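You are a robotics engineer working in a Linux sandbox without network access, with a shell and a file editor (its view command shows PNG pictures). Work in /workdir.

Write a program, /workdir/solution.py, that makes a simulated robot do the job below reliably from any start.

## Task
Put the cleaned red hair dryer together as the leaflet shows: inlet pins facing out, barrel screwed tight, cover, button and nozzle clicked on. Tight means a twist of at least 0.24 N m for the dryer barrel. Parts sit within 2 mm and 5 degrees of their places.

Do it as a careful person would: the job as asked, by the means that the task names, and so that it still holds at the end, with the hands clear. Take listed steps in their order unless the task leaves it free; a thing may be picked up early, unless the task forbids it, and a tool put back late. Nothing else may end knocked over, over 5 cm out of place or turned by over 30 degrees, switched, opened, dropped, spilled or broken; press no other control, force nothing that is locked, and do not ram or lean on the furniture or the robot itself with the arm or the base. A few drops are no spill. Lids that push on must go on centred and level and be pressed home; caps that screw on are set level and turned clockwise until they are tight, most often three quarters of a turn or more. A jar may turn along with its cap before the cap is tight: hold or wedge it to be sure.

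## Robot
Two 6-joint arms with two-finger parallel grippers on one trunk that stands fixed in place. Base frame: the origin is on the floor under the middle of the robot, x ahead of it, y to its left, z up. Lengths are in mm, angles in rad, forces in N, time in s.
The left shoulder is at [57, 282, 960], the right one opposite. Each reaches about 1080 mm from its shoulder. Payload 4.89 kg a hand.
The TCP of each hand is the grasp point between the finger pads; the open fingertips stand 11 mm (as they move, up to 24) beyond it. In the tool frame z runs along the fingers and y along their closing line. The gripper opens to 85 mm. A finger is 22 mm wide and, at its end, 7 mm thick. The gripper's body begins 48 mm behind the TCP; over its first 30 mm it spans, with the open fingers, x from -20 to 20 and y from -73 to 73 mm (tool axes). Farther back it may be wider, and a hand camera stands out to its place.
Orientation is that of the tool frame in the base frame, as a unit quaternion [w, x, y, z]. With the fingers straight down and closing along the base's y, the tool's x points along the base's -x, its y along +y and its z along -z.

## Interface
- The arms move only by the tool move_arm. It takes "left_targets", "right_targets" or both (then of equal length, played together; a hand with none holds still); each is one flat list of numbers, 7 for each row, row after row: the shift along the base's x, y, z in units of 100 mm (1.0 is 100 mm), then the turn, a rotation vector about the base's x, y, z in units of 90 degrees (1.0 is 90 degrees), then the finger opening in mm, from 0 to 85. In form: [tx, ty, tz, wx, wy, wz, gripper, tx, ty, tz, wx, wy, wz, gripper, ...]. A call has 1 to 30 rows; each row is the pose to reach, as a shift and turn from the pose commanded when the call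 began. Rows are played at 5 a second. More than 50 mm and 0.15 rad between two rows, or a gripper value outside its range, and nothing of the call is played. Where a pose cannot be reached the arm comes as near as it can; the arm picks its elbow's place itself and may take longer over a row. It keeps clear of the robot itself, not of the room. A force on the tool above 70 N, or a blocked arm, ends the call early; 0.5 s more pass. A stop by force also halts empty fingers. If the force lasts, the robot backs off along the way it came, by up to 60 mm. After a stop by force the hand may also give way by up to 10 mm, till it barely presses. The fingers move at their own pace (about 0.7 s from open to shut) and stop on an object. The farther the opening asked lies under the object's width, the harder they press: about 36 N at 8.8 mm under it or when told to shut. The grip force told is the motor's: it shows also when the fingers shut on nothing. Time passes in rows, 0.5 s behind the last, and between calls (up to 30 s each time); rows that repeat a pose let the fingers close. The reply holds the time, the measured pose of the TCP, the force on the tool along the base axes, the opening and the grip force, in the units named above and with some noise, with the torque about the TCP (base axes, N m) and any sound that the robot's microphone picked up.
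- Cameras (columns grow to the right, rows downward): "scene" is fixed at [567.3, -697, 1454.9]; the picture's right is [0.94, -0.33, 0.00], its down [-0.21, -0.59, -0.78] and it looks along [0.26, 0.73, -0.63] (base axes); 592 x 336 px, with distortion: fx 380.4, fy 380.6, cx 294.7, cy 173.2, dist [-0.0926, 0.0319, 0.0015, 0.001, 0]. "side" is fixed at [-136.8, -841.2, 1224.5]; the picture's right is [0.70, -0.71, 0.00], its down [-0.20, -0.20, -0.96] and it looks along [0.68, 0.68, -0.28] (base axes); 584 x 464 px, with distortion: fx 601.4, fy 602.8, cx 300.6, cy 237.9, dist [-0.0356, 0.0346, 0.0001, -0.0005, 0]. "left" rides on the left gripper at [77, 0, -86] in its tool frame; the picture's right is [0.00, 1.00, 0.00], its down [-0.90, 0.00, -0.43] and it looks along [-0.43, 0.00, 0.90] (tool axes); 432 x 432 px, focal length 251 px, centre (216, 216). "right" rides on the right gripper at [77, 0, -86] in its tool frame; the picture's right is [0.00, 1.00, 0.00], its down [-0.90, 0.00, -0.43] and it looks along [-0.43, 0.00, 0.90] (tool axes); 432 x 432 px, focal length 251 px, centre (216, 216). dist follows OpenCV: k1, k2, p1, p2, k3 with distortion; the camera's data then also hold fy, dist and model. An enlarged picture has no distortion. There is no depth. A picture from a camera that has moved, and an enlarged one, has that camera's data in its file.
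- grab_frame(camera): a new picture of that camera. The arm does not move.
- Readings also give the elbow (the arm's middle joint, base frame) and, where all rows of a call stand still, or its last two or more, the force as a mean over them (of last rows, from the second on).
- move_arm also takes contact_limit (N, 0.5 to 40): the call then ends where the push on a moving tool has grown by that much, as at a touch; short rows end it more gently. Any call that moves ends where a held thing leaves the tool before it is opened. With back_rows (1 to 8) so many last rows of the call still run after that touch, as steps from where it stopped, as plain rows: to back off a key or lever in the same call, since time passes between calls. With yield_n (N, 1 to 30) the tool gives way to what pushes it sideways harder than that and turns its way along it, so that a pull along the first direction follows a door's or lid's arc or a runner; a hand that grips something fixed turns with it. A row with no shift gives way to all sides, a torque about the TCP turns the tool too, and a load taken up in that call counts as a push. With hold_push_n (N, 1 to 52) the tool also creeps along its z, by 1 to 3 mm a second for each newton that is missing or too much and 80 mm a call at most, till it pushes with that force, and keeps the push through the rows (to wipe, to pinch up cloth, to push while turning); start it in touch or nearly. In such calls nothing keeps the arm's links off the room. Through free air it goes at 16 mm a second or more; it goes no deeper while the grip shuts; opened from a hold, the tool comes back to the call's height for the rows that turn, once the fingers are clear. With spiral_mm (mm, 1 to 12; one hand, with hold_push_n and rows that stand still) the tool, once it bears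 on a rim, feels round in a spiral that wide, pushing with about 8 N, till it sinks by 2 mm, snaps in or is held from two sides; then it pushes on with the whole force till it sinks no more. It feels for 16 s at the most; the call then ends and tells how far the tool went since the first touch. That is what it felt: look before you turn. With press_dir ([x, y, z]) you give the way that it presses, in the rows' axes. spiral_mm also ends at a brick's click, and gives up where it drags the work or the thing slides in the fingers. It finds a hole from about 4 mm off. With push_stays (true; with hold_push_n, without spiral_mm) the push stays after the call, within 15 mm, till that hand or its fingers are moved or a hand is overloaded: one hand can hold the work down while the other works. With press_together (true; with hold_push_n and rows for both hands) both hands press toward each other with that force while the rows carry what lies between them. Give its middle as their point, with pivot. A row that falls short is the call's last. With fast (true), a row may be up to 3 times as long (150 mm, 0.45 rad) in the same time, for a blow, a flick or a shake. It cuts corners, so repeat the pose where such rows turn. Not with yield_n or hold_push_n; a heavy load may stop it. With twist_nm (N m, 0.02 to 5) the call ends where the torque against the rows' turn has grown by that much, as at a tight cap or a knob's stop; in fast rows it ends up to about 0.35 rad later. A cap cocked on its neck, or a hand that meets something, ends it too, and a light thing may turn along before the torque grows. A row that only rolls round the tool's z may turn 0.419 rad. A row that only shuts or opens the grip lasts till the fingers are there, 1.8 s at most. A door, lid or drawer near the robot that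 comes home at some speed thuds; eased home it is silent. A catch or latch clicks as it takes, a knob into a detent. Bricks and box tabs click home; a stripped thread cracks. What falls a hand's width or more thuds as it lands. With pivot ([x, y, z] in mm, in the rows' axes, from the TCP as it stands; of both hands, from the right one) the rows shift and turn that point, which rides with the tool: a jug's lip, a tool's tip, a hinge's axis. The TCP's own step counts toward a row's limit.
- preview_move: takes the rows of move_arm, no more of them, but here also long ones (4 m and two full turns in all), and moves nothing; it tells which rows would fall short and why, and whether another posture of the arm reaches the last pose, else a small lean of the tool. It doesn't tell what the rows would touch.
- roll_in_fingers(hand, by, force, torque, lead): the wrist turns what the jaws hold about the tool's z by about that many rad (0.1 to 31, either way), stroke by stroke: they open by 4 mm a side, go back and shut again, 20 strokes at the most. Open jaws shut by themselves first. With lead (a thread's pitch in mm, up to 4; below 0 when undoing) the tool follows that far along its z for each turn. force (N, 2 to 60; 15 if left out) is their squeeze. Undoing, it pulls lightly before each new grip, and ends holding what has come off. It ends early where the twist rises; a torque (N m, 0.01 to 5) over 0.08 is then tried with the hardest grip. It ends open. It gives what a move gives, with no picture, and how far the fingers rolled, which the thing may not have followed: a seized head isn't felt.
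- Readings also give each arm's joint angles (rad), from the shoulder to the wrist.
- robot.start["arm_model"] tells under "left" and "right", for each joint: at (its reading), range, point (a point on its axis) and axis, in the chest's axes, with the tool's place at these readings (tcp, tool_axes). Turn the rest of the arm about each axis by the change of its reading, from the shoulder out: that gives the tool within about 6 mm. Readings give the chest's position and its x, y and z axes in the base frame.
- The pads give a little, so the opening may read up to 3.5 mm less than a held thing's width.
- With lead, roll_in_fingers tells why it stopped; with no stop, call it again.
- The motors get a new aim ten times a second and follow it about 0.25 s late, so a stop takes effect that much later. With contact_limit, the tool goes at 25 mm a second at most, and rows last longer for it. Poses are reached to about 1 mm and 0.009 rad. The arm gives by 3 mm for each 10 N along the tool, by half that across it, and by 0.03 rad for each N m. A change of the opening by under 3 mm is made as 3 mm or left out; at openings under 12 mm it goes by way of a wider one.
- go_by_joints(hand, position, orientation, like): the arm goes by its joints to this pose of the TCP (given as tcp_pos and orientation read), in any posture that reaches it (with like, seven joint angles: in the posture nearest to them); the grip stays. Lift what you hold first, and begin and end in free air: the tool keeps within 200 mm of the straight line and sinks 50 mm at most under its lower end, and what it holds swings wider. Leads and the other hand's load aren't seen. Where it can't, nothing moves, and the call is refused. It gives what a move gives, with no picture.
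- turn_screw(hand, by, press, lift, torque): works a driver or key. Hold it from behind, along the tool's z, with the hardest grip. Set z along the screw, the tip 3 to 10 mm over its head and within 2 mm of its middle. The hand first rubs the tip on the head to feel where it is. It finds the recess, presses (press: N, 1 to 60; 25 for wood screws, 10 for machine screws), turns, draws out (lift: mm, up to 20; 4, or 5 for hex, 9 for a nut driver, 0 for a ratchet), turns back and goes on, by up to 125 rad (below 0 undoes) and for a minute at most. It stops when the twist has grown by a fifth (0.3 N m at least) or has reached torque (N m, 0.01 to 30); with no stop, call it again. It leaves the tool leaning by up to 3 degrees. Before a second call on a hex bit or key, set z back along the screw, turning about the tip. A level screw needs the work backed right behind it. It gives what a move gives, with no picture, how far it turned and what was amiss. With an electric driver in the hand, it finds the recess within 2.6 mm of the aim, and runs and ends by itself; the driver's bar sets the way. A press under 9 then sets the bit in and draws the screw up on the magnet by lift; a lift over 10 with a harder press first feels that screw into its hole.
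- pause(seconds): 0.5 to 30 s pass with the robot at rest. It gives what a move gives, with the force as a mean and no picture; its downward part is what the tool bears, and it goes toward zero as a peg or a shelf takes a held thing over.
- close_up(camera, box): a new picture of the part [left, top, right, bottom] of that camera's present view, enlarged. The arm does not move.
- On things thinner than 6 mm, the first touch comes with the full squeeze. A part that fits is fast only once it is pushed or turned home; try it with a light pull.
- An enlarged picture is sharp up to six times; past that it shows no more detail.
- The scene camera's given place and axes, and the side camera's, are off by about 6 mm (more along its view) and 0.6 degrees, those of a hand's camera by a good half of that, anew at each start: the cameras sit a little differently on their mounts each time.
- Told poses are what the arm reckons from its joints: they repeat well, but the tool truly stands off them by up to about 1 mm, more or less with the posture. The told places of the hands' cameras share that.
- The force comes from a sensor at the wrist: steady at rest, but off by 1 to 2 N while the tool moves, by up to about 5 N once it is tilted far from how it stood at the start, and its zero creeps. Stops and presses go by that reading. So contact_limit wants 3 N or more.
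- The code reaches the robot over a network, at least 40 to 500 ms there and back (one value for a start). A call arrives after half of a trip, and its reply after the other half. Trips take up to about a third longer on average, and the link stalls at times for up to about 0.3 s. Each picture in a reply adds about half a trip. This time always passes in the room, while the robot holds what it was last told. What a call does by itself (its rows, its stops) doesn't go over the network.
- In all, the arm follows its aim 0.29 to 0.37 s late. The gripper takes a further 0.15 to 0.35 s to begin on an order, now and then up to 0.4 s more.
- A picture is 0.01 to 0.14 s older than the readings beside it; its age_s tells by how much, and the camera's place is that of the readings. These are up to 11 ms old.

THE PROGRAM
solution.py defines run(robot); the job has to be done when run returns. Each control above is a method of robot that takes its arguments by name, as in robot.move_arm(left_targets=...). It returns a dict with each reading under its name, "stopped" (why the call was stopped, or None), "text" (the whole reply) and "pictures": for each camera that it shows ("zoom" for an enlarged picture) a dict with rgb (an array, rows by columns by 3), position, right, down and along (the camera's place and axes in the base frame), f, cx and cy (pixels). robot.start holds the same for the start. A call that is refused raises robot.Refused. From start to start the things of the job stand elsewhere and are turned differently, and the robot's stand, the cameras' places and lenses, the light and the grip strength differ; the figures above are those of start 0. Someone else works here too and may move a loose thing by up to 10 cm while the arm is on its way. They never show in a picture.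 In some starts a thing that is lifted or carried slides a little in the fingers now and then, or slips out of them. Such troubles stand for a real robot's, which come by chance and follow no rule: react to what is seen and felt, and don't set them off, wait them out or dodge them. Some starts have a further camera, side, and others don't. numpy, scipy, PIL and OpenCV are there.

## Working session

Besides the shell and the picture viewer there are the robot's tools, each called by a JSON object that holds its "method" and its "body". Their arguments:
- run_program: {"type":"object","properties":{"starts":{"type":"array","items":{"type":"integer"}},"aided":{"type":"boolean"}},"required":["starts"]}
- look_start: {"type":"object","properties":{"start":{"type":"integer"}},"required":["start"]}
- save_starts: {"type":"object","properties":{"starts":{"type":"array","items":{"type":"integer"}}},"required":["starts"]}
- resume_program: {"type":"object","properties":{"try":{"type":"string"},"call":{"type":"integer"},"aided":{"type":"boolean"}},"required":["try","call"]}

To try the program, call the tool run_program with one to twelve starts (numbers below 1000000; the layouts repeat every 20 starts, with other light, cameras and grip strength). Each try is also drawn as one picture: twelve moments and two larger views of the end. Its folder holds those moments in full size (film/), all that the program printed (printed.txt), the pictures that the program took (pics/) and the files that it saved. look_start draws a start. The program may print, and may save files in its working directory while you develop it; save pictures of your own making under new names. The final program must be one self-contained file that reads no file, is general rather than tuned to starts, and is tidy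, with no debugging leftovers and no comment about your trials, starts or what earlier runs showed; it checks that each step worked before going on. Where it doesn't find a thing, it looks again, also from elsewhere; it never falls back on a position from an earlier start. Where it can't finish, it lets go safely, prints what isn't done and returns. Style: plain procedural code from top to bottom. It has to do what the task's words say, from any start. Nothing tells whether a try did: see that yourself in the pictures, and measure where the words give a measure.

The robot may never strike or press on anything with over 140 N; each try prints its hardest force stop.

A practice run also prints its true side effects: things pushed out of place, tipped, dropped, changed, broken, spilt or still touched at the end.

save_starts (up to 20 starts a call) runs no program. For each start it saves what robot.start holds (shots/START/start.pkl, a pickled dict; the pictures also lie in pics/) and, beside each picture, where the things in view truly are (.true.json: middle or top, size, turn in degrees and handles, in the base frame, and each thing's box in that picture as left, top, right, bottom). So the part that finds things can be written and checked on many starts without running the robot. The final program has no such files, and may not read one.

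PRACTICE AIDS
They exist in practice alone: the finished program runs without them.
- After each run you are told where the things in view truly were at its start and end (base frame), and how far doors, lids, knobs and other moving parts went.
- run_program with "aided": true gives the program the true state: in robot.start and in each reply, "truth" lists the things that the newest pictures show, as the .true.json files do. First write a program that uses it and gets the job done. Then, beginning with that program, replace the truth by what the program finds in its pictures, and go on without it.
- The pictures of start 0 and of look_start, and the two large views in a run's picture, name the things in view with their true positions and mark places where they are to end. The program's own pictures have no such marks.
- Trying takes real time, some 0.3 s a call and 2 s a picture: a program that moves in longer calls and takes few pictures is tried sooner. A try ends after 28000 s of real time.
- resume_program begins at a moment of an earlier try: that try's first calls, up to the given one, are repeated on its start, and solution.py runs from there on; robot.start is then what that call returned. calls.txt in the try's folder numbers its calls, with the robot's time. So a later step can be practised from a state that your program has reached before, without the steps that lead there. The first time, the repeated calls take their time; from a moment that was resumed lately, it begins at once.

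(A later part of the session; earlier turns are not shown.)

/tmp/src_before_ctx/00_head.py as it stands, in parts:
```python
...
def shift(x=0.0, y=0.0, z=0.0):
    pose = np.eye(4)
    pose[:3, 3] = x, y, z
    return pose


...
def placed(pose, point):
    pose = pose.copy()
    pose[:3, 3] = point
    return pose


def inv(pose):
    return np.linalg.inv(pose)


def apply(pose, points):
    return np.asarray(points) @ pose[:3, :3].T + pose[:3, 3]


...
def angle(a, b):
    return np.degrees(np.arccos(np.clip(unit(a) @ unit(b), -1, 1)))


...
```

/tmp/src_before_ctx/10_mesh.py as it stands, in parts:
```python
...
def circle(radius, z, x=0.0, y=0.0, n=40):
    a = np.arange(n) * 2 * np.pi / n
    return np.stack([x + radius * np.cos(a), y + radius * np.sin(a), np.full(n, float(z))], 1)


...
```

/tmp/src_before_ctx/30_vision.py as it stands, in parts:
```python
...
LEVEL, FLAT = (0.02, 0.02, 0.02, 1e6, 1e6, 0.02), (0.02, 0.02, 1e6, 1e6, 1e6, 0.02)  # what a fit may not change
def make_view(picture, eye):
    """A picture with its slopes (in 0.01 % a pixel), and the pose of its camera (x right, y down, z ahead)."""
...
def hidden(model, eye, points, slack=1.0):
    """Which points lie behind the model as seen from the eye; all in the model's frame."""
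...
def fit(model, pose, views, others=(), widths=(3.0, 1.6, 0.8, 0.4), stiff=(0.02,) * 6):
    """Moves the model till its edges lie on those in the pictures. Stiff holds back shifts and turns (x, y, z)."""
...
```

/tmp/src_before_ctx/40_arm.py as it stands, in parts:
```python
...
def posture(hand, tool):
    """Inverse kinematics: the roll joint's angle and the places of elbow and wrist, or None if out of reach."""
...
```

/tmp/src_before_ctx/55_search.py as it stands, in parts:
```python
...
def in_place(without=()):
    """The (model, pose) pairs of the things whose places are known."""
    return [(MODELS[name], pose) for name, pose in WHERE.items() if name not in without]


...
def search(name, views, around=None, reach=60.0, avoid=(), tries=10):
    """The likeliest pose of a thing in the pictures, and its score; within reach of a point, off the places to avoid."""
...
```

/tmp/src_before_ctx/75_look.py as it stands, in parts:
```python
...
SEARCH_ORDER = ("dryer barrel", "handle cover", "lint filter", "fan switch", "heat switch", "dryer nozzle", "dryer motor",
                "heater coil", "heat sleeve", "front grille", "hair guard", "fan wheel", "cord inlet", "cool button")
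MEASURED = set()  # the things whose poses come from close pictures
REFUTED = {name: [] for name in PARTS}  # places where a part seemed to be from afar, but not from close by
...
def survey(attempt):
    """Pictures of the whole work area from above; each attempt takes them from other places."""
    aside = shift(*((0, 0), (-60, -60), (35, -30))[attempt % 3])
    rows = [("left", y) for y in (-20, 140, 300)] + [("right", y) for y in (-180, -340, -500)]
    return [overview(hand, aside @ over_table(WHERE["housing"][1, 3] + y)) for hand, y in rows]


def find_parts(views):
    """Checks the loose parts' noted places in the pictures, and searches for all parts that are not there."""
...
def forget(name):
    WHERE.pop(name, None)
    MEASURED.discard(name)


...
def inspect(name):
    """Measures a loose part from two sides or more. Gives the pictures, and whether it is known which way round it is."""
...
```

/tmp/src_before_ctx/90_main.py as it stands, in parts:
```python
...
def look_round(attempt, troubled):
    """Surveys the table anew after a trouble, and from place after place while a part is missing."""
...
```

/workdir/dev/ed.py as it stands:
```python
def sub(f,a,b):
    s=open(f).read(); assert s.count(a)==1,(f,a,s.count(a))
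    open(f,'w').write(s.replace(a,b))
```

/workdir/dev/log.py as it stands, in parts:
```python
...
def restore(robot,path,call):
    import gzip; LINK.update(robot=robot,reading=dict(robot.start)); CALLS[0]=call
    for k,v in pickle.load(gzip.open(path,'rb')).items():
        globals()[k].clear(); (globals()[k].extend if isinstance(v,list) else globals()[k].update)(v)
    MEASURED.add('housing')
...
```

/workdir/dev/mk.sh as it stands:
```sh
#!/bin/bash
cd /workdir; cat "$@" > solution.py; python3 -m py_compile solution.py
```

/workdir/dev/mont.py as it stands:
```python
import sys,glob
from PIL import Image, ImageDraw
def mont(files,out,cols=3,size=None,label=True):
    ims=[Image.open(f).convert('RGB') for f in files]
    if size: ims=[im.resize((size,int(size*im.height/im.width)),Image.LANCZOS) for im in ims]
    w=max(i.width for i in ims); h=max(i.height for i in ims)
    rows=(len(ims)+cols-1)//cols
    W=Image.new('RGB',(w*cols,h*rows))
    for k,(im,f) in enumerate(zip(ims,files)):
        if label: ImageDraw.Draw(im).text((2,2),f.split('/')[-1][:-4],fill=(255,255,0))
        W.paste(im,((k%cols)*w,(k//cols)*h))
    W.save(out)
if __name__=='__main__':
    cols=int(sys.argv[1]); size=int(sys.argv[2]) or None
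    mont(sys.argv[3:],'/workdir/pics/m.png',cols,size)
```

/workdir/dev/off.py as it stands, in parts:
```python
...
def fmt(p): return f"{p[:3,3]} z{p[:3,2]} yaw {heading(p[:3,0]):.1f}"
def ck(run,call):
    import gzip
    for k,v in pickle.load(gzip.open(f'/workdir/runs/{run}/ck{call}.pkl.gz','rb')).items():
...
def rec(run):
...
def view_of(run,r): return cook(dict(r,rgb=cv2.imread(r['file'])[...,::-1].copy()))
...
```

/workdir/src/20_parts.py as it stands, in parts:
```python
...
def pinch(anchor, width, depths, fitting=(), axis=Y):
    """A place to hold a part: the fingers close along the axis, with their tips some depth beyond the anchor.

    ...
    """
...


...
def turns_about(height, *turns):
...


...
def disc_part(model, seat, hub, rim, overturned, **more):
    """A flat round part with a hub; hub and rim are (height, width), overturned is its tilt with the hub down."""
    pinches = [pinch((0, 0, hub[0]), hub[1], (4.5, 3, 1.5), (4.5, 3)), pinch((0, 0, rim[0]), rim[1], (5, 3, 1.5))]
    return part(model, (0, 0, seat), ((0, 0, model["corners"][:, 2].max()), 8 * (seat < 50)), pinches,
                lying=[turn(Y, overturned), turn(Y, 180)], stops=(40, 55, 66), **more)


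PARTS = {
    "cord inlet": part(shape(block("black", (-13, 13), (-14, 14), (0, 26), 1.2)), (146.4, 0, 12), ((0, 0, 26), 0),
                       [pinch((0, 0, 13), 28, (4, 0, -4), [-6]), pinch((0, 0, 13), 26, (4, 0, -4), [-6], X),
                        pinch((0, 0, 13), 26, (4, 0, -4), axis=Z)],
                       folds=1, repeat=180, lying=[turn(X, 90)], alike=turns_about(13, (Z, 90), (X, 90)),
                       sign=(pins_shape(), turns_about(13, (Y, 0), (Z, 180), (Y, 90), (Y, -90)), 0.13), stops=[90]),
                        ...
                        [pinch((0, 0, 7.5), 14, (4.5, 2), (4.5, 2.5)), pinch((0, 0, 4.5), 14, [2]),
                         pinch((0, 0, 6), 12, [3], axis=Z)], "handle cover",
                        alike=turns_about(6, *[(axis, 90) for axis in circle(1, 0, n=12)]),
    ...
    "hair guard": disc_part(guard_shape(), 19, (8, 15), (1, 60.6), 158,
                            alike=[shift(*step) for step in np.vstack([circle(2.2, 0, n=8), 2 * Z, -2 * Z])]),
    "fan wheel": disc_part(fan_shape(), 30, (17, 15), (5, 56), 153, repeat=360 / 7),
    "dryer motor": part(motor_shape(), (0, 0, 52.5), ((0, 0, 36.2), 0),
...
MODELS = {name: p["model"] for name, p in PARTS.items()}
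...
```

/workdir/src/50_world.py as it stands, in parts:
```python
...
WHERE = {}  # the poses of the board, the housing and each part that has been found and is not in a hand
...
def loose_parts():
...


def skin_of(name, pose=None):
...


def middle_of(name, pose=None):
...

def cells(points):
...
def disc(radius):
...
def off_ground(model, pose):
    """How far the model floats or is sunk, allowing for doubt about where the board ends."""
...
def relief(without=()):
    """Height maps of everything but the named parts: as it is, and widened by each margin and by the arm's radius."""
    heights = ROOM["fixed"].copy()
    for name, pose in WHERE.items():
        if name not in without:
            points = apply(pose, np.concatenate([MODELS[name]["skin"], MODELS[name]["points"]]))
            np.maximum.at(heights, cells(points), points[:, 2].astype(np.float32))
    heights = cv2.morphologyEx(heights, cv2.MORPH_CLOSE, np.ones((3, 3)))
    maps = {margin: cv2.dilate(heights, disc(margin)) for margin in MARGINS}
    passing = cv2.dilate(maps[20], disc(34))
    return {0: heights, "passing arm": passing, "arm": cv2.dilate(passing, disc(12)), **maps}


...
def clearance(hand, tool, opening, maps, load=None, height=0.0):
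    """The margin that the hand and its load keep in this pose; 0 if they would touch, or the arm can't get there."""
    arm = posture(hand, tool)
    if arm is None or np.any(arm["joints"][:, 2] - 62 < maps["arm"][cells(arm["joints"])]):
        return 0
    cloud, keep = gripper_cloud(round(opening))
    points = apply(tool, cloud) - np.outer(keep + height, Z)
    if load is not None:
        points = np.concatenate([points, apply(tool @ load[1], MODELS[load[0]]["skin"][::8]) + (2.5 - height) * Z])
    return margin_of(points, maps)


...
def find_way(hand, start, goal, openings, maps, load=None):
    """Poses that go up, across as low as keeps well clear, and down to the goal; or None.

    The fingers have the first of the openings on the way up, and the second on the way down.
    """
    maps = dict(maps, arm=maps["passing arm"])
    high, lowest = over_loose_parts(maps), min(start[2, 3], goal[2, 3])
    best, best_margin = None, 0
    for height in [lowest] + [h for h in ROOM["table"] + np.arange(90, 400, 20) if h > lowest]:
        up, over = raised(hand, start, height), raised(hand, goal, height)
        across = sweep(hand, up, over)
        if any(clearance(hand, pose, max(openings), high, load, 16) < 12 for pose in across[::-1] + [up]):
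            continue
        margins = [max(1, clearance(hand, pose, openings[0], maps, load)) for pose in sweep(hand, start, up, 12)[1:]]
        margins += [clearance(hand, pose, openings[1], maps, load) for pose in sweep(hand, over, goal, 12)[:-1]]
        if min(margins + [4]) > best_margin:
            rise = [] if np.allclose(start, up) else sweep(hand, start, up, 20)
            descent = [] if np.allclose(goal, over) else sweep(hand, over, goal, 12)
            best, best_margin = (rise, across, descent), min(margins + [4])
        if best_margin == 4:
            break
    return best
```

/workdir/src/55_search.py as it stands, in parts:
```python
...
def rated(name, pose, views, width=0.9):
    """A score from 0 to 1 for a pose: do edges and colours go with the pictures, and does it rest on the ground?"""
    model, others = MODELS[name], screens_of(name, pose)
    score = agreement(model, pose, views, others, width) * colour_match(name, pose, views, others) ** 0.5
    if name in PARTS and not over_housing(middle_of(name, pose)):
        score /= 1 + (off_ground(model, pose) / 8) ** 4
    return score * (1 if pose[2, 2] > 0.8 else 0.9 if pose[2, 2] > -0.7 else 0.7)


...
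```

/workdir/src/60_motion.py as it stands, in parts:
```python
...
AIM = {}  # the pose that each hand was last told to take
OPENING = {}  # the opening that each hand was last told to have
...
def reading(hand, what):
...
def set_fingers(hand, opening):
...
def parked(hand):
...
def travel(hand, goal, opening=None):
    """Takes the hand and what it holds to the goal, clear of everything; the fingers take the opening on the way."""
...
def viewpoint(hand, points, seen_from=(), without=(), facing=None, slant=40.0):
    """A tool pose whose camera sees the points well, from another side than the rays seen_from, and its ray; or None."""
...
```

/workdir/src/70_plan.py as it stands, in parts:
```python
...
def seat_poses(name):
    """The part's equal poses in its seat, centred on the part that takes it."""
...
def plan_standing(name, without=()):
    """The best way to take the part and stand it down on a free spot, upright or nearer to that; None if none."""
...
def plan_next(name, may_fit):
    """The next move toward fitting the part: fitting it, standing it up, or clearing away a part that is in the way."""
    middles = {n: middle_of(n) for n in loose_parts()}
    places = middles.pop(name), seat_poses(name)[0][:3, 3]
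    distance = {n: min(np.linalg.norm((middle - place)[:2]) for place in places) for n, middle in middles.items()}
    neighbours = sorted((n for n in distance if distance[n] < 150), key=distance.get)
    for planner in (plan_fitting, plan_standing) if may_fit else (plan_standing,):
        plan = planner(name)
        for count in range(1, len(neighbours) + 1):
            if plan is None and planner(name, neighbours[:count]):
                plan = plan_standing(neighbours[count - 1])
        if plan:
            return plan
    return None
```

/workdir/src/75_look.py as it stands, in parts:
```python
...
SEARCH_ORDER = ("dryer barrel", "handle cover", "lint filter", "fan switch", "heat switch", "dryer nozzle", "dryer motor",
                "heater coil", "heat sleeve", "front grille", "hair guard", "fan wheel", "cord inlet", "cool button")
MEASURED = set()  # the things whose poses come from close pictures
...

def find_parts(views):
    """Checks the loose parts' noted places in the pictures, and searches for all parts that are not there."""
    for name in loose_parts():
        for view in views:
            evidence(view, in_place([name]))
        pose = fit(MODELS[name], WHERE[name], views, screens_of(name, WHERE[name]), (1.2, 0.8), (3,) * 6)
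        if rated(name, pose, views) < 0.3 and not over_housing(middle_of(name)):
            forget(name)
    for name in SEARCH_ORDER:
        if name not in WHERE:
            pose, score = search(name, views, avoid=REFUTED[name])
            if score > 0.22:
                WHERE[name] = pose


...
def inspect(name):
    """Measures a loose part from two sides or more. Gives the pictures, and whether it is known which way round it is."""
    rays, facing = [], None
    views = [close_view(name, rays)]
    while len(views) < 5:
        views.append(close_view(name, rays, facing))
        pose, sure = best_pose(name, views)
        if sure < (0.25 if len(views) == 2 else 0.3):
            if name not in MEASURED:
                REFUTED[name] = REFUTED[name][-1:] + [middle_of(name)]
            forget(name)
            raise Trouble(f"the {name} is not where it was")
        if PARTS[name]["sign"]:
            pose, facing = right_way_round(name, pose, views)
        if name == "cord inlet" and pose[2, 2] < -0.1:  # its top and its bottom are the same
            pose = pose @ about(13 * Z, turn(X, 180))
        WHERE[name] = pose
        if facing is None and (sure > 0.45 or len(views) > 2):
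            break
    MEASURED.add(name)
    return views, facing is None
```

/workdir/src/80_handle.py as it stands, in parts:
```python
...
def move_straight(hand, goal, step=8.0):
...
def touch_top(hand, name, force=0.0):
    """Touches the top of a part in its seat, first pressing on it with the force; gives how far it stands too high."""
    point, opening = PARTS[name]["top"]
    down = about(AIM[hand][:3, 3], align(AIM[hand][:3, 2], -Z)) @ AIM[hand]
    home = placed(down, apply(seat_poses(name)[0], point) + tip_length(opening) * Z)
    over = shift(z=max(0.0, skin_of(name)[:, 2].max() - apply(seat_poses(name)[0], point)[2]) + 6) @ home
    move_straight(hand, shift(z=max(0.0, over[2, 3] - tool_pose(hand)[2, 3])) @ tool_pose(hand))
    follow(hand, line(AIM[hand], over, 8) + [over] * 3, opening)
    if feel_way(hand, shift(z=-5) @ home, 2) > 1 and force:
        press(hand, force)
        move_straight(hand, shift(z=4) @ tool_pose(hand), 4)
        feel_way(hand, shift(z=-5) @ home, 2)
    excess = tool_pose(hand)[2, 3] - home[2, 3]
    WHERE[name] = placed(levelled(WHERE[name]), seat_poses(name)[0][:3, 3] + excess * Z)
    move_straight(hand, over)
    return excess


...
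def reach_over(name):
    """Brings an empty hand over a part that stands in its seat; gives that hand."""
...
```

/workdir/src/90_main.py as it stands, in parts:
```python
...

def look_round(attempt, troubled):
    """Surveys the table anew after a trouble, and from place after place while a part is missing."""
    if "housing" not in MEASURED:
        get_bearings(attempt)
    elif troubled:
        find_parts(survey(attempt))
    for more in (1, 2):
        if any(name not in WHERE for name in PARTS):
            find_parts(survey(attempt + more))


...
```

```bash
cd /workdir && awk '/== cool button/{f=1} f' runs/025_start257/log.txt | head -12 | cut -c1-185; echo; awk '/== cool button/{f=1} f' runs/025_start249/log.txt | head -60 | cut -c1-185; grep -n "fell short" -B8 -A3 runs/025_start249/log.txt | cut -c1-185
```

```text
158   305 == cool button
163   315  pose cool button [ 743.8 -287.9  739.9] z[0. 0. 1.] y-4.1 0.66
163   315  sign [0. 0. 1.] 0.011
the fingers have no way to take the cool button
163   315 empty right False 85.1
165   324 survey 1
197   348 == cool button
201   361  pose cool button [ 743.8 -287.9  739.6] z[0. 0. 1.] y-2.9 0.61
201   361  sign [0. 0. 1.] 0.011
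the fingers have no way to take the cool button
201   361 empty right False 85.1
203   372 survey 2

177   405 == cool button
182   416  pose cool button [ 720.3 -273.3  739. ] z[ 0. -0.  1.] y-9.3 0.74
182   416  sign [ 0. -0.  1.] 0.005
the fingers have no way to take the cool button
182   416 empty right False 85.3
184   428 survey 1
216   456 == cool button
220   472  pose cool button [ 720.2 -273.3  739.1] z[0. 0. 1.] y8.5 0.72
220   472  sign [0. 0. 1.] 0.006
the fingers have no way to take the cool button
220   472 empty right False 85.3
222   481 survey 2
254   513 == cool button
258   528  pose cool button [ 720.5 -272.9  739.1] z[0. 0. 1.] y0.1 0.68
258   528  sign [0. 0. 1.] 0.017
the fingers have no way to take the cool button
258   528 empty right False 85.3
260   540 survey 3
292   571 == cool button
296   586  pose cool button [ 720.1 -272.8  739.5] z[0. 0. 1.] y10.1 0.7
296   586  sign [0. 0. 1.] 0.009
296   586  take cool button right w 14 open 28 tool [ 705.6 -272.8  764.3] z[ 0.64  0.   -0.77] y-179.9 rest 0 cost 5.2
299   600   take sees [ 720.2 -272.9  739.5] z[-0.  0.  1.] y9.7 0.62
301   604   feel 4.0 short 0.7  F [-4.1 -1.2  5.3]
303   608  stand down
304   608   held [ 4.2  0.  31.2] z[-0.65  0.   -0.76] y166.7 moved [-1.3  0.   1.6] 0.3 sure 0.46 w 13.5
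307   620   held [ 3.8  0.  31.7] z[-0.65  0.02 -0.76] y166.0 moved [-0.4  0.   0.5] 0.9 sure 0.45 w 13.5
308   623   feel 4.0 short 3.5 [ -66.84 -105.96  -12.44] F [-2.8  0.1  4. ]
310   628 == cool button
315   643  pose cool button [681.4 139.6 739.1] z[ 0. -0.  1.] y-4.1 0.63
315   643  sign [ 0. -0.  1.] 0.013
315   643  take cool button left w 14 open 28 tool [681.4 139.6 766.7] z[-0.  0. -1.] y165.9 rest None cost 0.1
318   654   take sees [681.6 139.7 739.2] z[-0. -0.  1.] y-4.2 0.5
320   658   feel 4.0 short -0.1  F [-0.2  0.6 -0.1]
325   669  held [ 0.   0.1 27.2] z[ 0.  0. -1.] y169.9 moved [-0.   0.1 -0.3] 0.3 sure 0.4 w 13.5
326   669  measure_base sees [790.  -27.8 781.9] z[0. 0. 1.] y-89.8 0.52
328   674  feel 4.0 short 4.1 [57.04 -0.08 43.04] F [-0.2  0.1  1. ]
329   676     ! move_arm  heard snap
329   676  feel 40 short 11.2 [57.41  0.58 40.14] F [-4.4  2.4 21.2]
334   685   feel 4.0 short 4.5  F [-0.1  0.4  0.6]
335   686  touch 0 excess -0.45
335   686 == lint filter
340   696  pose lint filter [790.5 194.3 752.1] z[0. 0. 1.] y-0.1 0.72
340   696  take lint filter left w 15 open 29 tool [790.5 194.3 783.1] z[-0. -0. -1.] y169.9 rest None cost 0.1
343   706   take sees [790.1 194.4 752.1] z[-0.  0.  1.] y0.4 0.71
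345   711   feel 4.0 short -0.3  F [-0.4  0.1 -0.1]
350   722  held [-0.2  0.1 30.2] z[-0. -0. -1.] y170.3 moved [ 0.3  0.1 -0.5] 0.2 sure 0.56 w 14.9
351   722  measure_base sees [790.2  74.2 751.6] z[0. 0. 1.] y-90.3 0.51
353   728  feel 4.0 short 30.2 [ 0.05 -0.17 38.56] F [-0.4  0.  -1.4]
354   732  feel 30 short 6.9 [ 0.06  0.29 18.26] F [-4.6  1.6  9.9]
359   740   feel 4.0 short 18.5  F [-0.3  0.4  0.5]
362   746   feel 4.0 short 5.3  F [-0.6  0.9  3.4]
363   748  touch 25 excess 0.24
363   748 == hair guard
368   759  pose hair guard [798.4 363.3 751.7] z[0. 0. 1.] y-8.5 0.59
368   759  take hair guard left w 15 open 29 tool [798.4 363.3 779.7] z[-0. -0. -1.] y-178.5 rest None cost 0.1
371   776   take sees [798.5 363.4 751.6] z[-0.01 -0.    1.  ] y-8.5 0.49
373   780   feel 4.0 short -0.2  F [-0.4  0.4 -0.2]
378   790  held [ 0.4  0.  27.4] z[-0.01 -0.   -1.  ] y-170.2 moved [ 0.5  0.  -0.4] 0.4 sure 0.52 w 14.9
379   790  measure_base sees [790.   74.2 751.5] z[-0. -0.  1.] y-90.1 0.5
184-481  1027   take sees [850.6 208.5 751.7] z[ 0. -0.  1.] y-0.1 0.63
185-483  1031   feel 4.0 short -0.4  F [-0.4  0.4  0.1]
186-487  1039  held [-0.5  0.1 46.4] z[ 0.01 -0.   -1.  ] y170.2 moved [-0.   0.1 -0.2] 0.2 sure 0.43 w 37.3
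187-488  1039  measure_base sees [790.2  74.3 804.3] z[ 0. -0.  1.] y0.2 0.61
188-490  1048  feel 4.0 short 3.5 [-0.07  0.39 60.55] F [-0.4  0.2  0.8]
189-495  1058   feel 4.0 short 4.7  F [-0.8  0.1  1. ]
190-496  1059  touch 0 excess -0.32
191-496  1059 == heat sleeve
192:the left arm fell short of its goal
193-497  1061 empty left False 86.7
194-499  1065 survey 1
195-530  1090 == heat sleeve
```

```bash
cd /workdir && sed -n 100,178p runs/025_start244/log.txt | grep -v "feel\|touch\|held\|sees" | cut -c1-170; python3 dev/mont.py 4 330 runs/025_start244/o31[03]_look* runs/025_start244/o42[03]_look* runs/025_start244/o447_look* runs/025_start244/o92[15]_look* runs/025_start244/o971_look* runs/025_start256/o35[38]_look* runs/025_start256/o31[03]_look*
```

```text
208   481  take handle cover right w 36 open 50 tool [662.4 -92.3 764.8] z[-0. -0. -1.] y-99.3 rest None cost 0.7
223   521     ! move_arm  heard snap
229   532 == cool button
234   542  pose cool button [ 777.5 -320.1  745. ] z[-0.53  0.85 -0.01] y-144.0 0.63
234   542  sign [-0.53  0.85 -0.01] 0.026
236   550  pose cool button [ 777.3 -320.   745.5] z[-0.54  0.84 -0.02] y24.0 0.62
236   550  sign [ 0.54 -0.84  0.02] 0.127
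236   550  sign [-0.54  0.84 -0.02] 0.023
236   550  take cool button right w 14 open 28 tool [ 772.  -309.3  767.5] z[ 0.05 -0.19 -0.98] y123.4 rest 20 cost 9.2
244   574  stand down
251   592 == cool button
256   604  pose cool button [682.3 -67.2 739.2] z[ 0. -0.  1.] y68.1 0.72
256   604  sign [ 0. -0.  1.] 0.016
256   604  take cool button left w 14 open 28 tool [682.3 -67.2 766.8] z[-0.  0. -1.] y148.1 rest None cost 0.1
271   638     ! move_arm  heard snap
277   647 == lint filter
282   658  pose lint filter [693.  190.3 740.3] z[ 0. -0.  1.] y-1.7 0.8
282   658  take lint filter left w 15 open 29 tool [693.  190.3 771.3] z[-0.  0. -1.] y168.3 rest None cost 0.1
305   705 == hair guard
310   720  pose hair guard [940.3 -65.1 752.4] z[ 0.31 -0.02  0.95] y-9.6 0.27
313   736  pose hair guard [938.2 -64.2 753.9] z[ 0.31 -0.01  0.95] y-13.8 0.26
the hair guard is not where it was
313   736 empty right False 84.8
315   749 survey 1
347   778 search hair guard [929.5 -64.7 765. ] z[-0.16  0.2  -0.97] y-68.2 0.21
347   778 survey 2
379   816 search hair guard [929.4 -62.2 764.4] z[-0.2   0.22 -0.96] y-65.0 0.2
379   816 survey 3
411   853 search hair guard [677.5  60.8 751.5] z[-0.29  0.2   0.94] y-20.5 0.27
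411   853 == hair guard
416   875  pose dryer nozzle [675.5  57.6 739.6] z[0. 0. 1.] y19.9 0.72
420   885  pose hair guard [675.6  58.1 739.3] z[0. 0. 1.] y10.4 0.44
423   904  pose hair guard [675.8  58.7 740.2] z[ 0. -0.  1.] y-0.9 0.46
427   923  pose dryer nozzle [675.2  57.5 740. ] z[ 0. -0.  1.] y20.0 0.66
427   923  take dryer nozzle right w 56.4 open 70.4 tool [675.2  57.5 771.9] z[-0.  0. -1.] y-160.0 rest 0 cost 0.0
435   944  stand down
442   961 == hair guard
447   974  pose hair guard [709.8  43.1 767.1] z[-0.56 -0.   -0.83] y39.6 0.27
450   997  pose hair guard [709.8  42.7 767.1] z[-0.56 -0.01 -0.83] y55.9 0.16
the hair guard is not where it was
450   997 empty left False 85.1
452  1012 survey 3
483  1038 search hair guard [929.9 -62.5 763.3] z[-0.13  0.2  -0.97] y-84.2 0.21
483  1038 survey 4
```

View /workdir/pics/m.png

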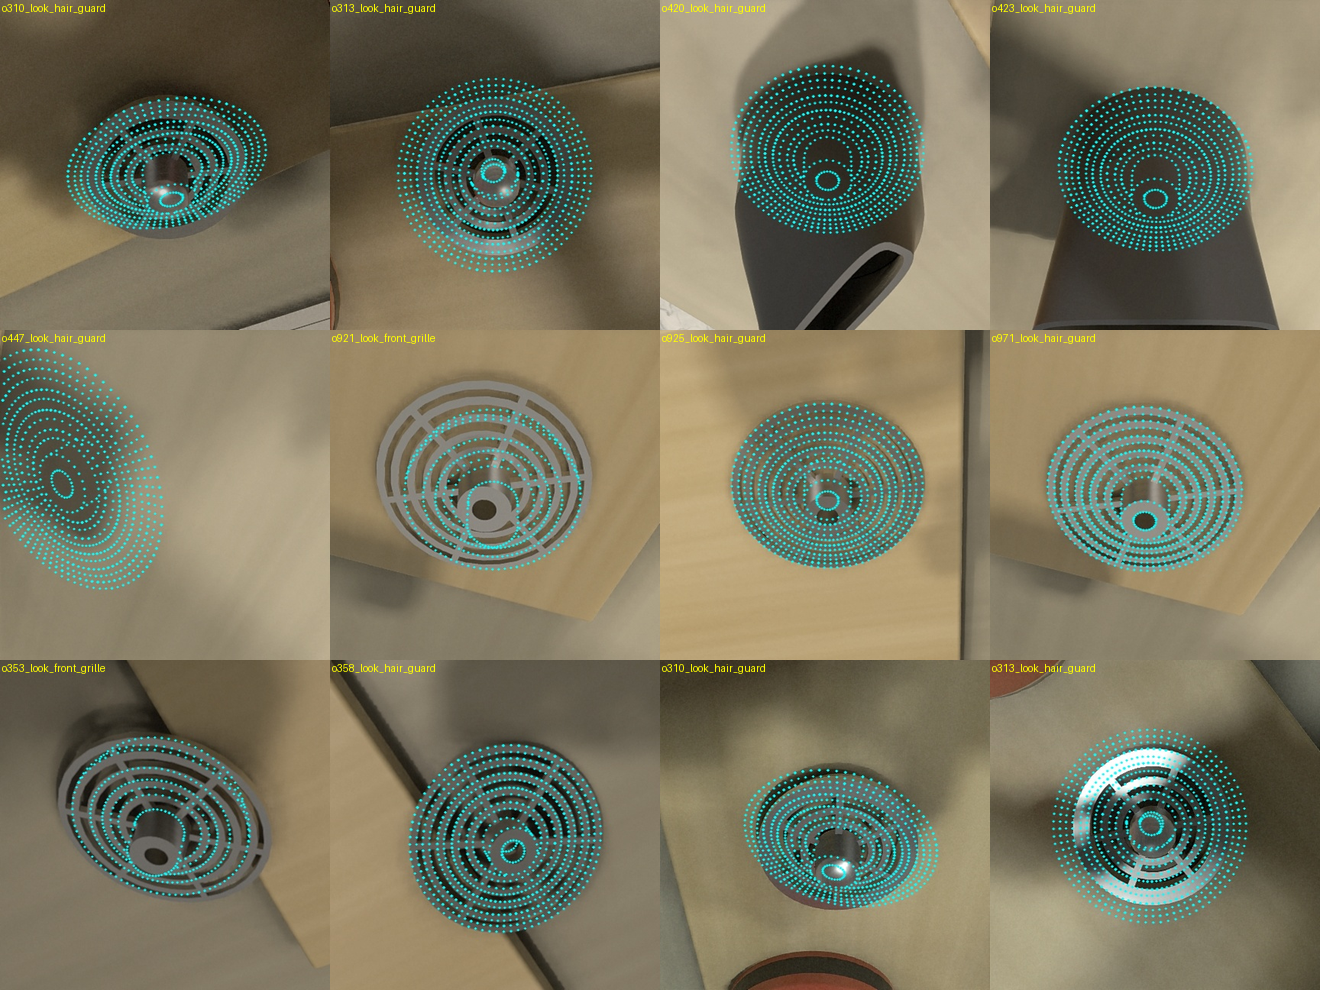

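```bash
cd /workdir && grep -E "^ *(49[4-9])[ :.]" runs/025_start249/calls.txt | cut -c1-260; echo; awk '/== dryer barrel/{f=1} f' runs/025_start252/log.txt | head -64 | cut -c1-175
```

```text
494 1055.6 s move_arm
495 1057.6 s move_arm
496 1058.7 s move_arm
497 1061.2 s move_arm
498 1063.4 s move_arm
499 1064.7 s move_arm

341   808 == dryer barrel
345   817  pose dryer barrel [911.7 106.  790. ] z[-0.52 -0.84 -0.14] y56.8 0.59
345   817  take dryer barrel right w 54 open 68 tool [872.9  41.4 785.1] z[ 0.2   0.6  -0.78] y-127.9 rest 0 cost 4.1
349   834   take sees [911.3 106.2 790. ] z[-0.52 -0.85 -0.13] y56.8 0.69
351   840   feel 4.0 short -0.6  F [-0.7 -0.1 -1.1]
353   845  stand down
354   845   held [-62.9  -0.2  43.2] z[ 0.86  0.   -0.51] y-18.3 moved [-0.5 -0.2  0.9] 0.4 sure 0.54 w 54.4
355   849     ! move_arm stopped in row 5 (right hand): the held thing left the tool; the commanded pose is now the measured one heard None
the right arm was stopped: stopped in row 5 (right hand): the held thing left the tool; the commanded pose is now the measured one
355   849 empty right True 45.2
357   853 survey 1
389   890 search dryer barrel [878.9  97.8 788.4] z[-0.45 -0.89 -0.11] y63.2 0.47
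389   890 == dryer barrel
394   911  pose dryer barrel [880.2  98.6 789.6] z[-0.44 -0.89 -0.14] y47.6 0.55
394   911  take dryer barrel right w 54 open 59.0 tool [855.1  43.5 787.2] z[-0.05  0.54 -0.84] y-122.9 rest 0 cost 7.2
398   927   take sees [880.1  98.5 790.2] z[-0.44 -0.89 -0.13] y47.7 0.64
400   932   feel 4.0 short 0.0  F [-0.2  0.3 -0.1]
402   936  stand down
403   936   held [-54.8   0.1  24.5] z[ 0.95  0.   -0.33] y-47.7 moved [-0.5  0.1 -2.2] 1.2 sure 0.47 w 54.7
407   952   held [-55.7   0.1  24.1] z[ 0.95  0.   -0.32] y-48.6 moved [-0.8 -0.1 -0.4] 0.6 sure 0.57 w 54.7
408   957      ! move_arm stopped in row 9 (right hand): the arm was blocked (forearm on something outside); the commanded pose is now t heard None
408   957   feel 4.0 short 22.5 [  89.65 -108.66    6.94] F [-2.8  0.3 -2.3]
something is in the way of the dryer barrel
408   957 empty right True 54.7
409   959  stand down
410   959   held [-55.7  -0.3  24.2] z[ 0.95  0.01 -0.32] y-48.3 moved [ 0.  -0.4  0.1] 0.2 sure 0.58 w 54.7
413   967   held [-55.7   0.2  24. ] z[ 0.95  0.   -0.32] y-48.7 moved [-0.   0.5 -0.2] 0.3 sure 0.57 w 54.7
414   972      ! move_arm stopped in row 8 (right hand): the arm was blocked (forearm on something outside); the commanded pose is now t heard None
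414   972   feel 4.0 short 24.2 [  89.06 -108.01    8.62] F [-2.4  0.6 -3. ]
something is in the way of the dryer barrel
414   972  stand down
415   972   held [-55.7   0.   24.2] z[ 0.95  0.   -0.32] y-48.7 moved [-0.  -0.2  0.2] 0.1 sure 0.57 w 54.7
418   981   held [-55.7   0.   24.1] z[ 0.95  0.   -0.32] y-48.8 moved [-0.   0.  -0.1] 0.1 sure 0.59 w 54.4
419   986      ! move_arm stopped in row 9 (right hand): the arm was blocked (forearm on something outside); the commanded pose is now t heard None
419   986   feel 4.0 short 22.8 [  89.55 -107.66    7.64] F [-2.5  0.3 -2.7]
something is in the way of the dryer barrel
420   989    ! move_arm stopped in row 3 (right hand): the arm was blocked (forearm on something outside); the commanded pose is now t heard None
423   996 survey 2
455  1035 search dryer barrel [677.3  90.2 740.8] z[0. 0. 1.] y0.5 0.36
455  1035 == dryer barrel
460  1055  pose dryer barrel [678.6  90.6 739.5] z[-0.  0.  1.] y-2.1 0.5
460  1055  take dryer barrel left w 54 open 68 tool [678.6  90.6 824. ] z[ 0. -0. -1.] y167.9 rest None cost 0.1
462  1062   take sees [678.2  90.8 739.6] z[ 0. -0.  1.] y-0.9 0.59
464  1068   feel 4.0 short -0.1  F [0.6 0.2 0.5]
468  1077  held [ 0.5 -0.3 83.6] z[ 0.  0. -1.] y170.0 moved [ 0.3 -0.3 -0.9] 0.2 sure 0.46 w 54.1
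469  1077  measure_base sees [789.1 174.9 751.4] z[-0. -0.  1.] y-88.9 0.56
471  1089  feel 4.0 short 2.4 [ 0.05 -0.23 53.77] F [-0.3 -0.3  0.2]
476  1130    roll 7.994 4
477  1155    ! roll_in_fingers the twist at the wrist rose to the torque asked for heard None
477  1155    roll 1.204 3
482  1166   feel 4.0 short 5.3  F [-0.2  0.3  1.5]
483  1167  touch 0 excess 0.27
483  1167 == front grille
488  1182  pose front grille [905.9 -33.3 751.5] z[-0. -0.  1.] y-1.5 0.66
488  1182  take front grille right w 14 open 28 tool [902.3 -34.5 786.8] z[ 0.16  0.06 -0.98] y-161.5 rest 0 cost 0.9
490  1189   take sees [905.9 -33.5 751.6] z[0.01 0.01 1.  ] y-1.5 0.74
492  1194   feel 4.0 short -0.1  F [-0.1  0.1  1.4]
494  1198  stand down
495  1198   held [ 2.2 -0.  36. ] z[-0.17  0.   -0.99] y-159.6 moved [-0.5 -0.   0.7] 0.4 sure 0.52 w 13.6
498  1209   held [ 2.3  0.1 35.9] z[-0.17 -0.   -0.99] y-159.5 moved [ 0.1  0.1 -0.1] 0.3 sure 0.47 w 13.6
499  1214   feel 4.0 short 3.8 [  87.66 -111.44  -11.8 ] F [ 1.1 -0.1  0.6]
501  1218 == front grille
506  1233  pose front grille [678.9  84.8 739.2] z[0. 0. 1.] y0.0 0.61
506  1233  take front grille left w 14 open 28 tool [678.9  84.8 773.3] z[-0. -0. -1.] y160.0 rest None cost 0.0
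```

```bash
cd /workdir && python3 - <<'EOF'
import glob,re,collections
S=collections.defaultdict(list)
for f in glob.glob('runs/02[045]_start*/log.txt'):
    if 'start244' in f or 'start256' in f: continue
    for l in open(f):
        m=re.match(r'\s*\d+\s+\d+\s+pose (\w+ \w+) .* ([\d.]+)$',l)
        if m: S[m[1]].append(float(m[2]))
for k,v in S.items(): v=sorted(v); print(k,len(v),v[:7],v[len(v)//2])
EOF
```

```text
cord inlet 31 [0.69, 0.7, 0.7, 0.71, 0.73, 0.73, 0.74] 0.79
fan switch 21 [0.69, 0.69, 0.7, 0.71, 0.72, 0.72, 0.73] 0.75
heat switch 23 [0.56, 0.63, 0.65, 0.66, 0.67, 0.68, 0.7] 0.75
handle cover 20 [0.59, 0.59, 0.59, 0.65, 0.65, 0.66, 0.68] 0.7
cool button 36 [0.53, 0.56, 0.56, 0.57, 0.6, 0.6, 0.61] 0.66
lint filter 13 [0.69, 0.71, 0.72, 0.75, 0.75, 0.76, 0.77] 0.77
hair guard 17 [0.58, 0.58, 0.59, 0.64, 0.64, 0.66, 0.66] 0.67
fan wheel 24 [0.52, 0.56, 0.57, 0.57, 0.57, 0.58, 0.59] 0.63
dryer motor 13 [0.55, 0.58, 0.58, 0.58, 0.65, 0.65, 0.66] 0.66
heater coil 17 [0.55, 0.56, 0.57, 0.59, 0.59, 0.61, 0.62] 0.63
heat sleeve 19 [0.63, 0.65, 0.67, 0.67, 0.69, 0.7, 0.71] 0.72
dryer barrel 28 [0.49, 0.5, 0.5, 0.52, 0.53, 0.54, 0.54] 0.58
front grille 18 [0.61, 0.62, 0.65, 0.65, 0.65, 0.65, 0.66] 0.68
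dryer nozzle 28 [0.62, 0.62, 0.62, 0.63, 0.63, 0.67, 0.68] 0.7
```

```bash
cd /workdir && cat > /tmp/t4.py <<'EOF'
exec(open('/workdir/dev/off.py').read())
run='025_start252'; R=rec(run); ck(run,389)
for c in (407,410,413):
    T=R[c]['tool']; a=posture('right',T); print(c,fmt(T),a['roll'],a['span']); print(a['joints'].round().tolist(), relief()['arm'][cells(a['joints'])])
R=rec('025_start249'); 
ck('025_start249',496); print(fmt(AIM['left']),OPENING,posture('left',AIM['left']))
pts=skin_of('heat sleeve'); v=viewpoint('left',pts,[],['heat sleeve']); print(fmt(v[0]),posture('left',v[0]))
way=find_way('left',AIM['left'],v[0],(0,85),relief()); print([len(w) for w in way])
for p in sum(way,[]): a=posture('left',p); print(fmt(p),round(a['span']),round(a['roll']))
EOF
python3 /tmp/t4.py; python3 dev/mont.py 3 420 runs/025_start252/film/0[789]* runs/025_start252/o40[37]_held* runs/025_start252/o410_held*; ls runs/025_start252/film
```

```text
407 [677.9  79.9 812.9] z[ 0.17  0.93 -0.33] yaw 79.9 -143.01928624839326 578.2834566093833
[[638.0, -145.0, 892.0], [574.0, -160.0, 816.0], [605.0, -291.0, 816.0], [551.0, -304.0, 920.0], [487.0, -319.0, 1041.0], [424.0, -334.0, 1161.0]] [738.82 738.82 738.82 738.82 688.82 688.82]
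410 [679.5  79.5 848.6] z[ 0.17  0.93 -0.31] yaw 82.2 -143.31064062414083 572.7928623772224
[[638.0, -146.0, 925.0], [576.0, -161.0, 848.0], [607.0, -292.0, 848.0], [548.0, -305.0, 949.0], [480.0, -321.0, 1067.0], [411.0, -337.0, 1185.0]] [738.82 738.82 738.82 738.82 688.82 688.82]
413 [678.   80.  813.4] z[ 0.16  0.94 -0.31] yaw 81.4 -143.145156578205 580.5342216800034
[[639.0, -146.0, 889.0], [576.0, -161.0, 813.0], [607.0, -292.0, 813.0], [553.0, -304.0, 917.0], [489.0, -319.0, 1037.0], [426.0, -334.0, 1158.0]] [738.82 738.82 738.82 738.82 688.82 688.82]
[790.19  74.29 908.57] z[-0. -0. -1.] yaw 170.1 {'left': 0.0, 'right': 27.5} {'roll': np.float64(5.901001295024685), 'span': np.float64(722.2050784884858), 'joints': array([[ 790.21,   74.53, 1150.57],
       [ 693.97,  101.71, 1150.55],
       [ 730.39,  230.67, 1150.55],
       [ 620.5 ,  261.7 , 1178.65],
       [ 492.29,  297.91, 1211.44],
       [ 364.08,  334.12, 1244.23]])}
[856.57  78.46 882.27] z[ 0.3  -0.17 -0.94] yaw 150.0 {'roll': np.float64(-16.35274673721123), 'span': np.float64(688.5738059191708), 'joints': array([[ 784.89,  119.85, 1109.68],
       [ 692.72,  140.55, 1076.86],
       [ 722.09,  271.29, 1076.86],
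       [ 617.51,  294.78, 1125.25],
       [ 495.51,  322.18, 1181.71],
       [ 373.51,  349.58, 1238.17]])}
[0, 5, 0]
[803.46  75.12 903.31] z[ 0.06 -0.04 -1.  ] yaw 166.1 714 1
[816.74  75.96 898.05] z[ 0.12 -0.07 -0.99] yaw 162.2 707 -3
[830.02  76.79 892.79] z[ 0.18 -0.1  -0.98] yaw 158.2 700 -8
[843.29  77.63 887.53] z[ 0.24 -0.14 -0.96] yaw 154.2 694 -12
[856.57  78.46 882.27] z[ 0.3  -0.17 -0.94] yaw 150.0 689 -16
00_0s.png
01_38s.png
02_71s.png
03_149s.png
04_218s.png
05_310s.png
06_487s.png
07_675s.png
08_880s.png
09_1030s.png
10_1218s.png
11_1394s.png
```

```bash
cd /workdir && cat >> dev/off.py <<'EOF'
def survey_views(run,R,calls):
    out=[]
    for k in range(0,24,4):
        q=[view_of(run,R[c]) for c in calls[k:k+4]]; first=q[0]
        rgb=np.vstack([np.hstack([v['rgb'] for v in row]) for row in (q[:2],q[2:])])
        view=make_view(dict(rgb=rgb,f=first['f'],cx=first['centre'][0],cy=first['centre'][1]),first['eye'])
        seam=slice(len(rgb)//2-3,len(rgb)//2+3); view['gx'][:,seam]=view['gy'][seam]=0
        out.append(dict(view,screens=first['screens']))
    return out
def first_survey(run):
    R=rec(run); c0=min(int(f.split('ck')[-1].split('.')[0]) for f in glob.glob(f'/workdir/runs/{run}/ck*'))
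    ck(run,c0); views=survey_views(run,R,[c for c in sorted(R) if c<=c0][-24:])
    housing=in_place(['board','sheet',*PARTS])
    for view in views: view["eye"] = WHERE["board"] @ inv(fit(MODELS['board'], WHERE["board"], [view], housing, (3, 2, 1), FLAT)) @ view["eye"]
    return views
EOF
cat > /tmp/twin.py <<'EOF'
exec(open('/workdir/dev/off.py').read())
import os
G,F='hair guard','front grille'
for d in sorted(glob.glob('/workdir/runs/02[045]_start*'))[int(sys.argv[1])::2]:
    run=os.path.basename(d)
    try: views=first_survey(run)
    except Exception as e: continue
    for n in (G,F,'fan wheel','cord inlet','cool button'): WHERE.pop(n,None)
    out=[]
    for a,b in ((G,F),(F,G)):
        pa,sa=search(a,views); WHERE[a]=pa; pb,sb=search(b,views); del WHERE[a]
        r={a:(pa,sa),b:(pb,sb)}
        out.append(f"guard {r[G][0][1,3]:5.0f} {r[G][1]:.2f} grille {r[F][0][1,3]:5.0f} {r[F][1]:.2f}")
    print(run,' | '.join(out),flush=True)
EOF
(OMP_NUM_THREADS=1 python3 /tmp/twin.py 0 > /tmp/a0 &  OMP_NUM_THREADS=1 python3 /tmp/twin.py 1 > /tmp/a1; wait); cat /tmp/a0 /tmp/a1 | sort
```

```text
020_start144 guard   383 0.42 grille   -65 0.55 | guard   383 0.42 grille   -65 0.55
020_start145 guard   436 0.60 grille   -62 0.59 | guard   -60 0.38 grille   434 0.60
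020_start146 guard   319 0.49 grille  -112 0.63 | guard   319 0.49 grille  -112 0.63
020_start150 guard   420 0.51 grille   -14 0.57 | guard   420 0.51 grille   -14 0.57
020_start155 guard   356 0.56 grille  -112 0.63 | guard   356 0.56 grille  -112 0.63
024_start151 guard   413 0.57 grille   -13 0.60 | guard   413 0.57 grille   -13 0.60
024_start221 guard   410 0.63 grille   -69 0.54 | guard   410 0.63 grille   -69 0.54
024_start222 guard   318 0.54 grille  -112 0.62 | guard   318 0.54 grille  -112 0.62
024_start223 guard   371 0.52 grille  -113 0.60 | guard   371 0.52 grille  -113 0.60
024_start226 guard   320 0.50 grille  -112 0.64 | guard   320 0.50 grille  -112 0.64
024_start227 guard   314 0.55 grille  -103 0.65 | guard   314 0.55 grille  -103 0.65
024_start233 guard   275 0.52 grille  -113 0.57 | guard   275 0.52 grille  -113 0.57
024_start239 guard   344 0.59 grille   -61 0.58 | guard   344 0.59 grille   -61 0.58
025_start244 guard   382 0.66 grille   -65 0.54 | guard   -66 0.29 grille   380 0.57
025_start248 guard   455 0.54 grille   -37 0.59 | guard   455 0.54 grille   -37 0.59
025_start249 guard   366 0.44 grille  -113 0.62 | guard   366 0.44 grille  -113 0.62
025_start252 guard   399 0.40 grille   -33 0.58 | guard   399 0.40 grille   -33 0.58
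025_start254 guard   528 0.64 grille   -13 0.60 | guard   528 0.64 grille   -13 0.60
025_start256 guard   492 0.60 grille   -11 0.59 | guard   -12 0.38 grille   489 0.62
025_start257 guard   385 0.60 grille   -62 0.61 | guard   385 0.60 grille   -62 0.61
025_start258 guard   481 0.52 grille   -39 0.66 | guard   481 0.52 grille   -39 0.66
```

```bash
cd /workdir && python3 - <<'EOF'
exec(open('dev/ed.py').read())
# search: order, overlap, ground
sub('src/75_look.py','"front grille", "hair guard", "fan wheel"','"hair guard", "front grille", "fan wheel"')
sub('src/55_search.py','''    """A score from 0 to 1 for a pose: do edges and colours go with the pictures, and does it rest on the ground?"""''',
'''    """A score from 0 to 1 for a pose: do edges and colours go with the pictures, and does it stand free?"""''')
sub('src/55_search.py','''        score /= 1 + (off_ground(model, pose) / 8) ** 4
''','''        points, above = skin_of(name, pose)[::10], middle_of(name, pose) + 2000 * Z
        covered = [hidden(other, apply(inv(at), above), apply(inv(at), points)).mean() for other, at in others]
        score *= (1 - max(covered, default=0)) / (1 + (off_ground(model, pose) / (2 + 6.5 * width)) ** 4)
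''')
sub('src/75_look.py','(0.25 if len(views) == 2 else 0.3)','(0.25 if len(views) == 2 else 0.38)')
sub('src/75_look.py','(sure > 0.45 or len(views) > 2)','(sure > 0.48 or len(views) > 2)')
sub('src/75_look.py','''def find_parts(views):
    """Checks the loose parts' noted places in the pictures, and searches for all parts that are not there."""
    for name in loose_parts():''','''def find_parts(views, first=None):
    """Checks the loose parts' noted places in the pictures, and searches for all parts that are not there."""
    for name in loose_parts():''')
sub('src/75_look.py','''    for name in SEARCH_ORDER:
''','''    for name in sorted(SEARCH_ORDER, key=lambda part: part != first):
''')
sub('src/90_main.py','''def look_round(attempt, troubled):''','''def look_round(name, attempt, troubled):''')
sub('src/90_main.py','''    for more in (1, 2):
        if any(name not in WHERE for name in PARTS):
            find_parts(survey(attempt + more))
''','''    if any(other not in WHERE for other in PARTS):
        find_parts(survey(attempt + 1))
    if name not in WHERE or len(REFUTED[name]) > 1:  # it may have been taken for another part
        for other in set(loose_parts()) - MEASURED:
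            forget(other)
        find_parts(survey(attempt + 2), name)
''')
sub('src/90_main.py','look_round(attempt, troubled)','look_round(name, attempt, troubled)')
sub('src/75_look.py','''    MEASURED.add(name)
    return views''','''    MEASURED.add(name)
    REFUTED[name] = []
    return views''')
sub('src/20_parts.py','''alike=[shift(*step) for step in np.vstack([circle(2.2, 0, n=8), 2 * Z, -2 * Z])]),''',
'''alike=[shift(*step) for step in np.vstack([circle(2.2, 0, n=8), 2 * Z, -2 * Z])]
                            + turns_about(1.55, (X, 180))),''')
# ways
sub('src/50_world.py','''        if any(clearance(hand, pose, max(openings), high, load, 16) < 12 for pose in across[::-1] + [up]):''',
'''        if any(clearance(hand, pose, opening, high, load, 16) < 12
               for pose, opening in product(across[::-1] + [up], {*openings, sum(openings) / 2})):''')
sub('src/50_world.py','arm["joints"][:, 2] - 62 <','arm["joints"][:, 2] - 76 <')
sub('src/50_world.py','"arm": cv2.dilate(passing, disc(12)),','"arm": cv2.dilate(passing, disc(12)) + 6,')
# button beside an edge
sub('src/20_parts.py','''                         pinch((0, 0, 6), 12, [3], axis=Z)], "handle cover",''','''                         pinch((6, 0, 7.5), 14, [2.5]), pinch((-6, 0, 7.5), 14, [2.5]),
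                         pinch((0, 0, 6), 12, [3], axis=Z)], "handle cover",''')
# neighbours
sub('src/70_plan.py','''        plan = planner(name)
        for count in range(1, len(neighbours) + 1):
            if plan is None and planner(name, neighbours[:count]):
                plan = plan_standing(neighbours[count - 1])
        if plan:
            return plan
    return None''','''        plan = planner(name)
        if plan is None and neighbours and planner(name, neighbours):
            blocking = list(neighbours)
            for other in neighbours[::-1]:
                if planner(name, [n for n in blocking if n != other]):
                    blocking.remove(other)
            plan = next(filter(None, map(plan_standing, blocking)), None)
        if plan:
            return plan
    return None''')
# the spindle
sub('src/20_parts.py','8 * (seat < 50)','10.5 * (seat < 50)')
sub('src/80_handle.py','''    move_straight(hand, over)
    return excess''','''    if 0 < opening < 15:  # so that the fingers don't take along what stands between them
        set_fingers(hand, 18)
    move_straight(hand, over)
    return excess''')
EOF
cat > /tmp/t5.py <<'EOF'
exec(open('/workdir/dev/off.py').read())
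def tell(name,fit=True):
    t=time.time(); p=plan_next(name,fit)
    if p is None: return print('none',round(time.time()-t,1))
    T=WHERE[p['name']]@p['approach']
    way=find_way(p['hand'],parked(p['hand']),T@shift(z=-40),(85,p['opening']),relief())
    print(p['name'],p['hand'],fmt(T),'rest',p['rest'] is not None and round(angle(p['rest'][:3,2],Z)),'w',p['grasp']['width'],p['opening'],round(p['cost'],1),round(time.time()-t,1),way and [len(w) for w in way])
    return T
ck('025_start257',197); tell('cool button')
ck('025_start249',216); tell('cool button')
ck('025_start252',389); WHERE['dryer barrel']=rec('025_start252')[398]['WHERE']['dryer barrel']; tell('dryer barrel')
ck('025_start252',341); tell('dryer barrel')
ck('025_start256',376); del WHERE['front grille']; tell('hair guard')
EOF
python3 /tmp/t5.py
```

```text
cool button right [ 744.4  -293.84  769.47] z[-0. -0. -1.] yaw 95.9 rest 0 w 14 28 1.7 3.9 [0, 15, 7]
cool button right [ 714.34 -273.32  768.6 ] z[-0.  0. -1.] yaw -179.3 rest 0 w 14 28 1.4 3.1 [0, 11, 7]
dryer barrel right [855.14  43.51 787.2 ] z[-0.05  0.54 -0.84] yaw -122.9 rest 0 w 54 59.0 7.2 2.2 [0, 19, 5]
dryer barrel right [877.07  56.32 787.6 ] z[ 0.23  0.4  -0.89] yaw -120.8 rest 0 w 54 68 4.2 1.6 [0, 20, 4]
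hair guard left [807.28 495.24 774.38] z[ 0.   -0.07 -1.  ] yaw -74.6 rest 0 w 15 29 1.1 2.9 [0, 18, 7]
```

```bash
cd /workdir && cat > /tmp/spin.py <<'EOF'
def run(robot):
    restore(robot,'/workdir/runs/025_start256/ck286.pkl.gz',286)
    name='lint filter'
    inspect(name); hand=reach_over(name)
    home=placed(AIM[hand],apply(seat_poses(name)[0],(0,0,14.4))+(24.6+8)*Z)
    set_fingers(hand,20); move_straight(hand,home)
    for w in (14,10.5,8,14,7,14,6,14,0,20):
        set_fingers(hand,w); r=set_fingers(hand,w); print(w,reading(hand,'width'),reading(hand,'grip_force'),reading(hand,'ft_force'))
    for k in range(2):
        touch_top(hand,name,25*k); print(reading(hand,'width'))
    travel(hand,parked(hand),85)
EOF
dev/mk.sh src/*.py dev/log.py /tmp/spin.py
```

```text
(no output)
```

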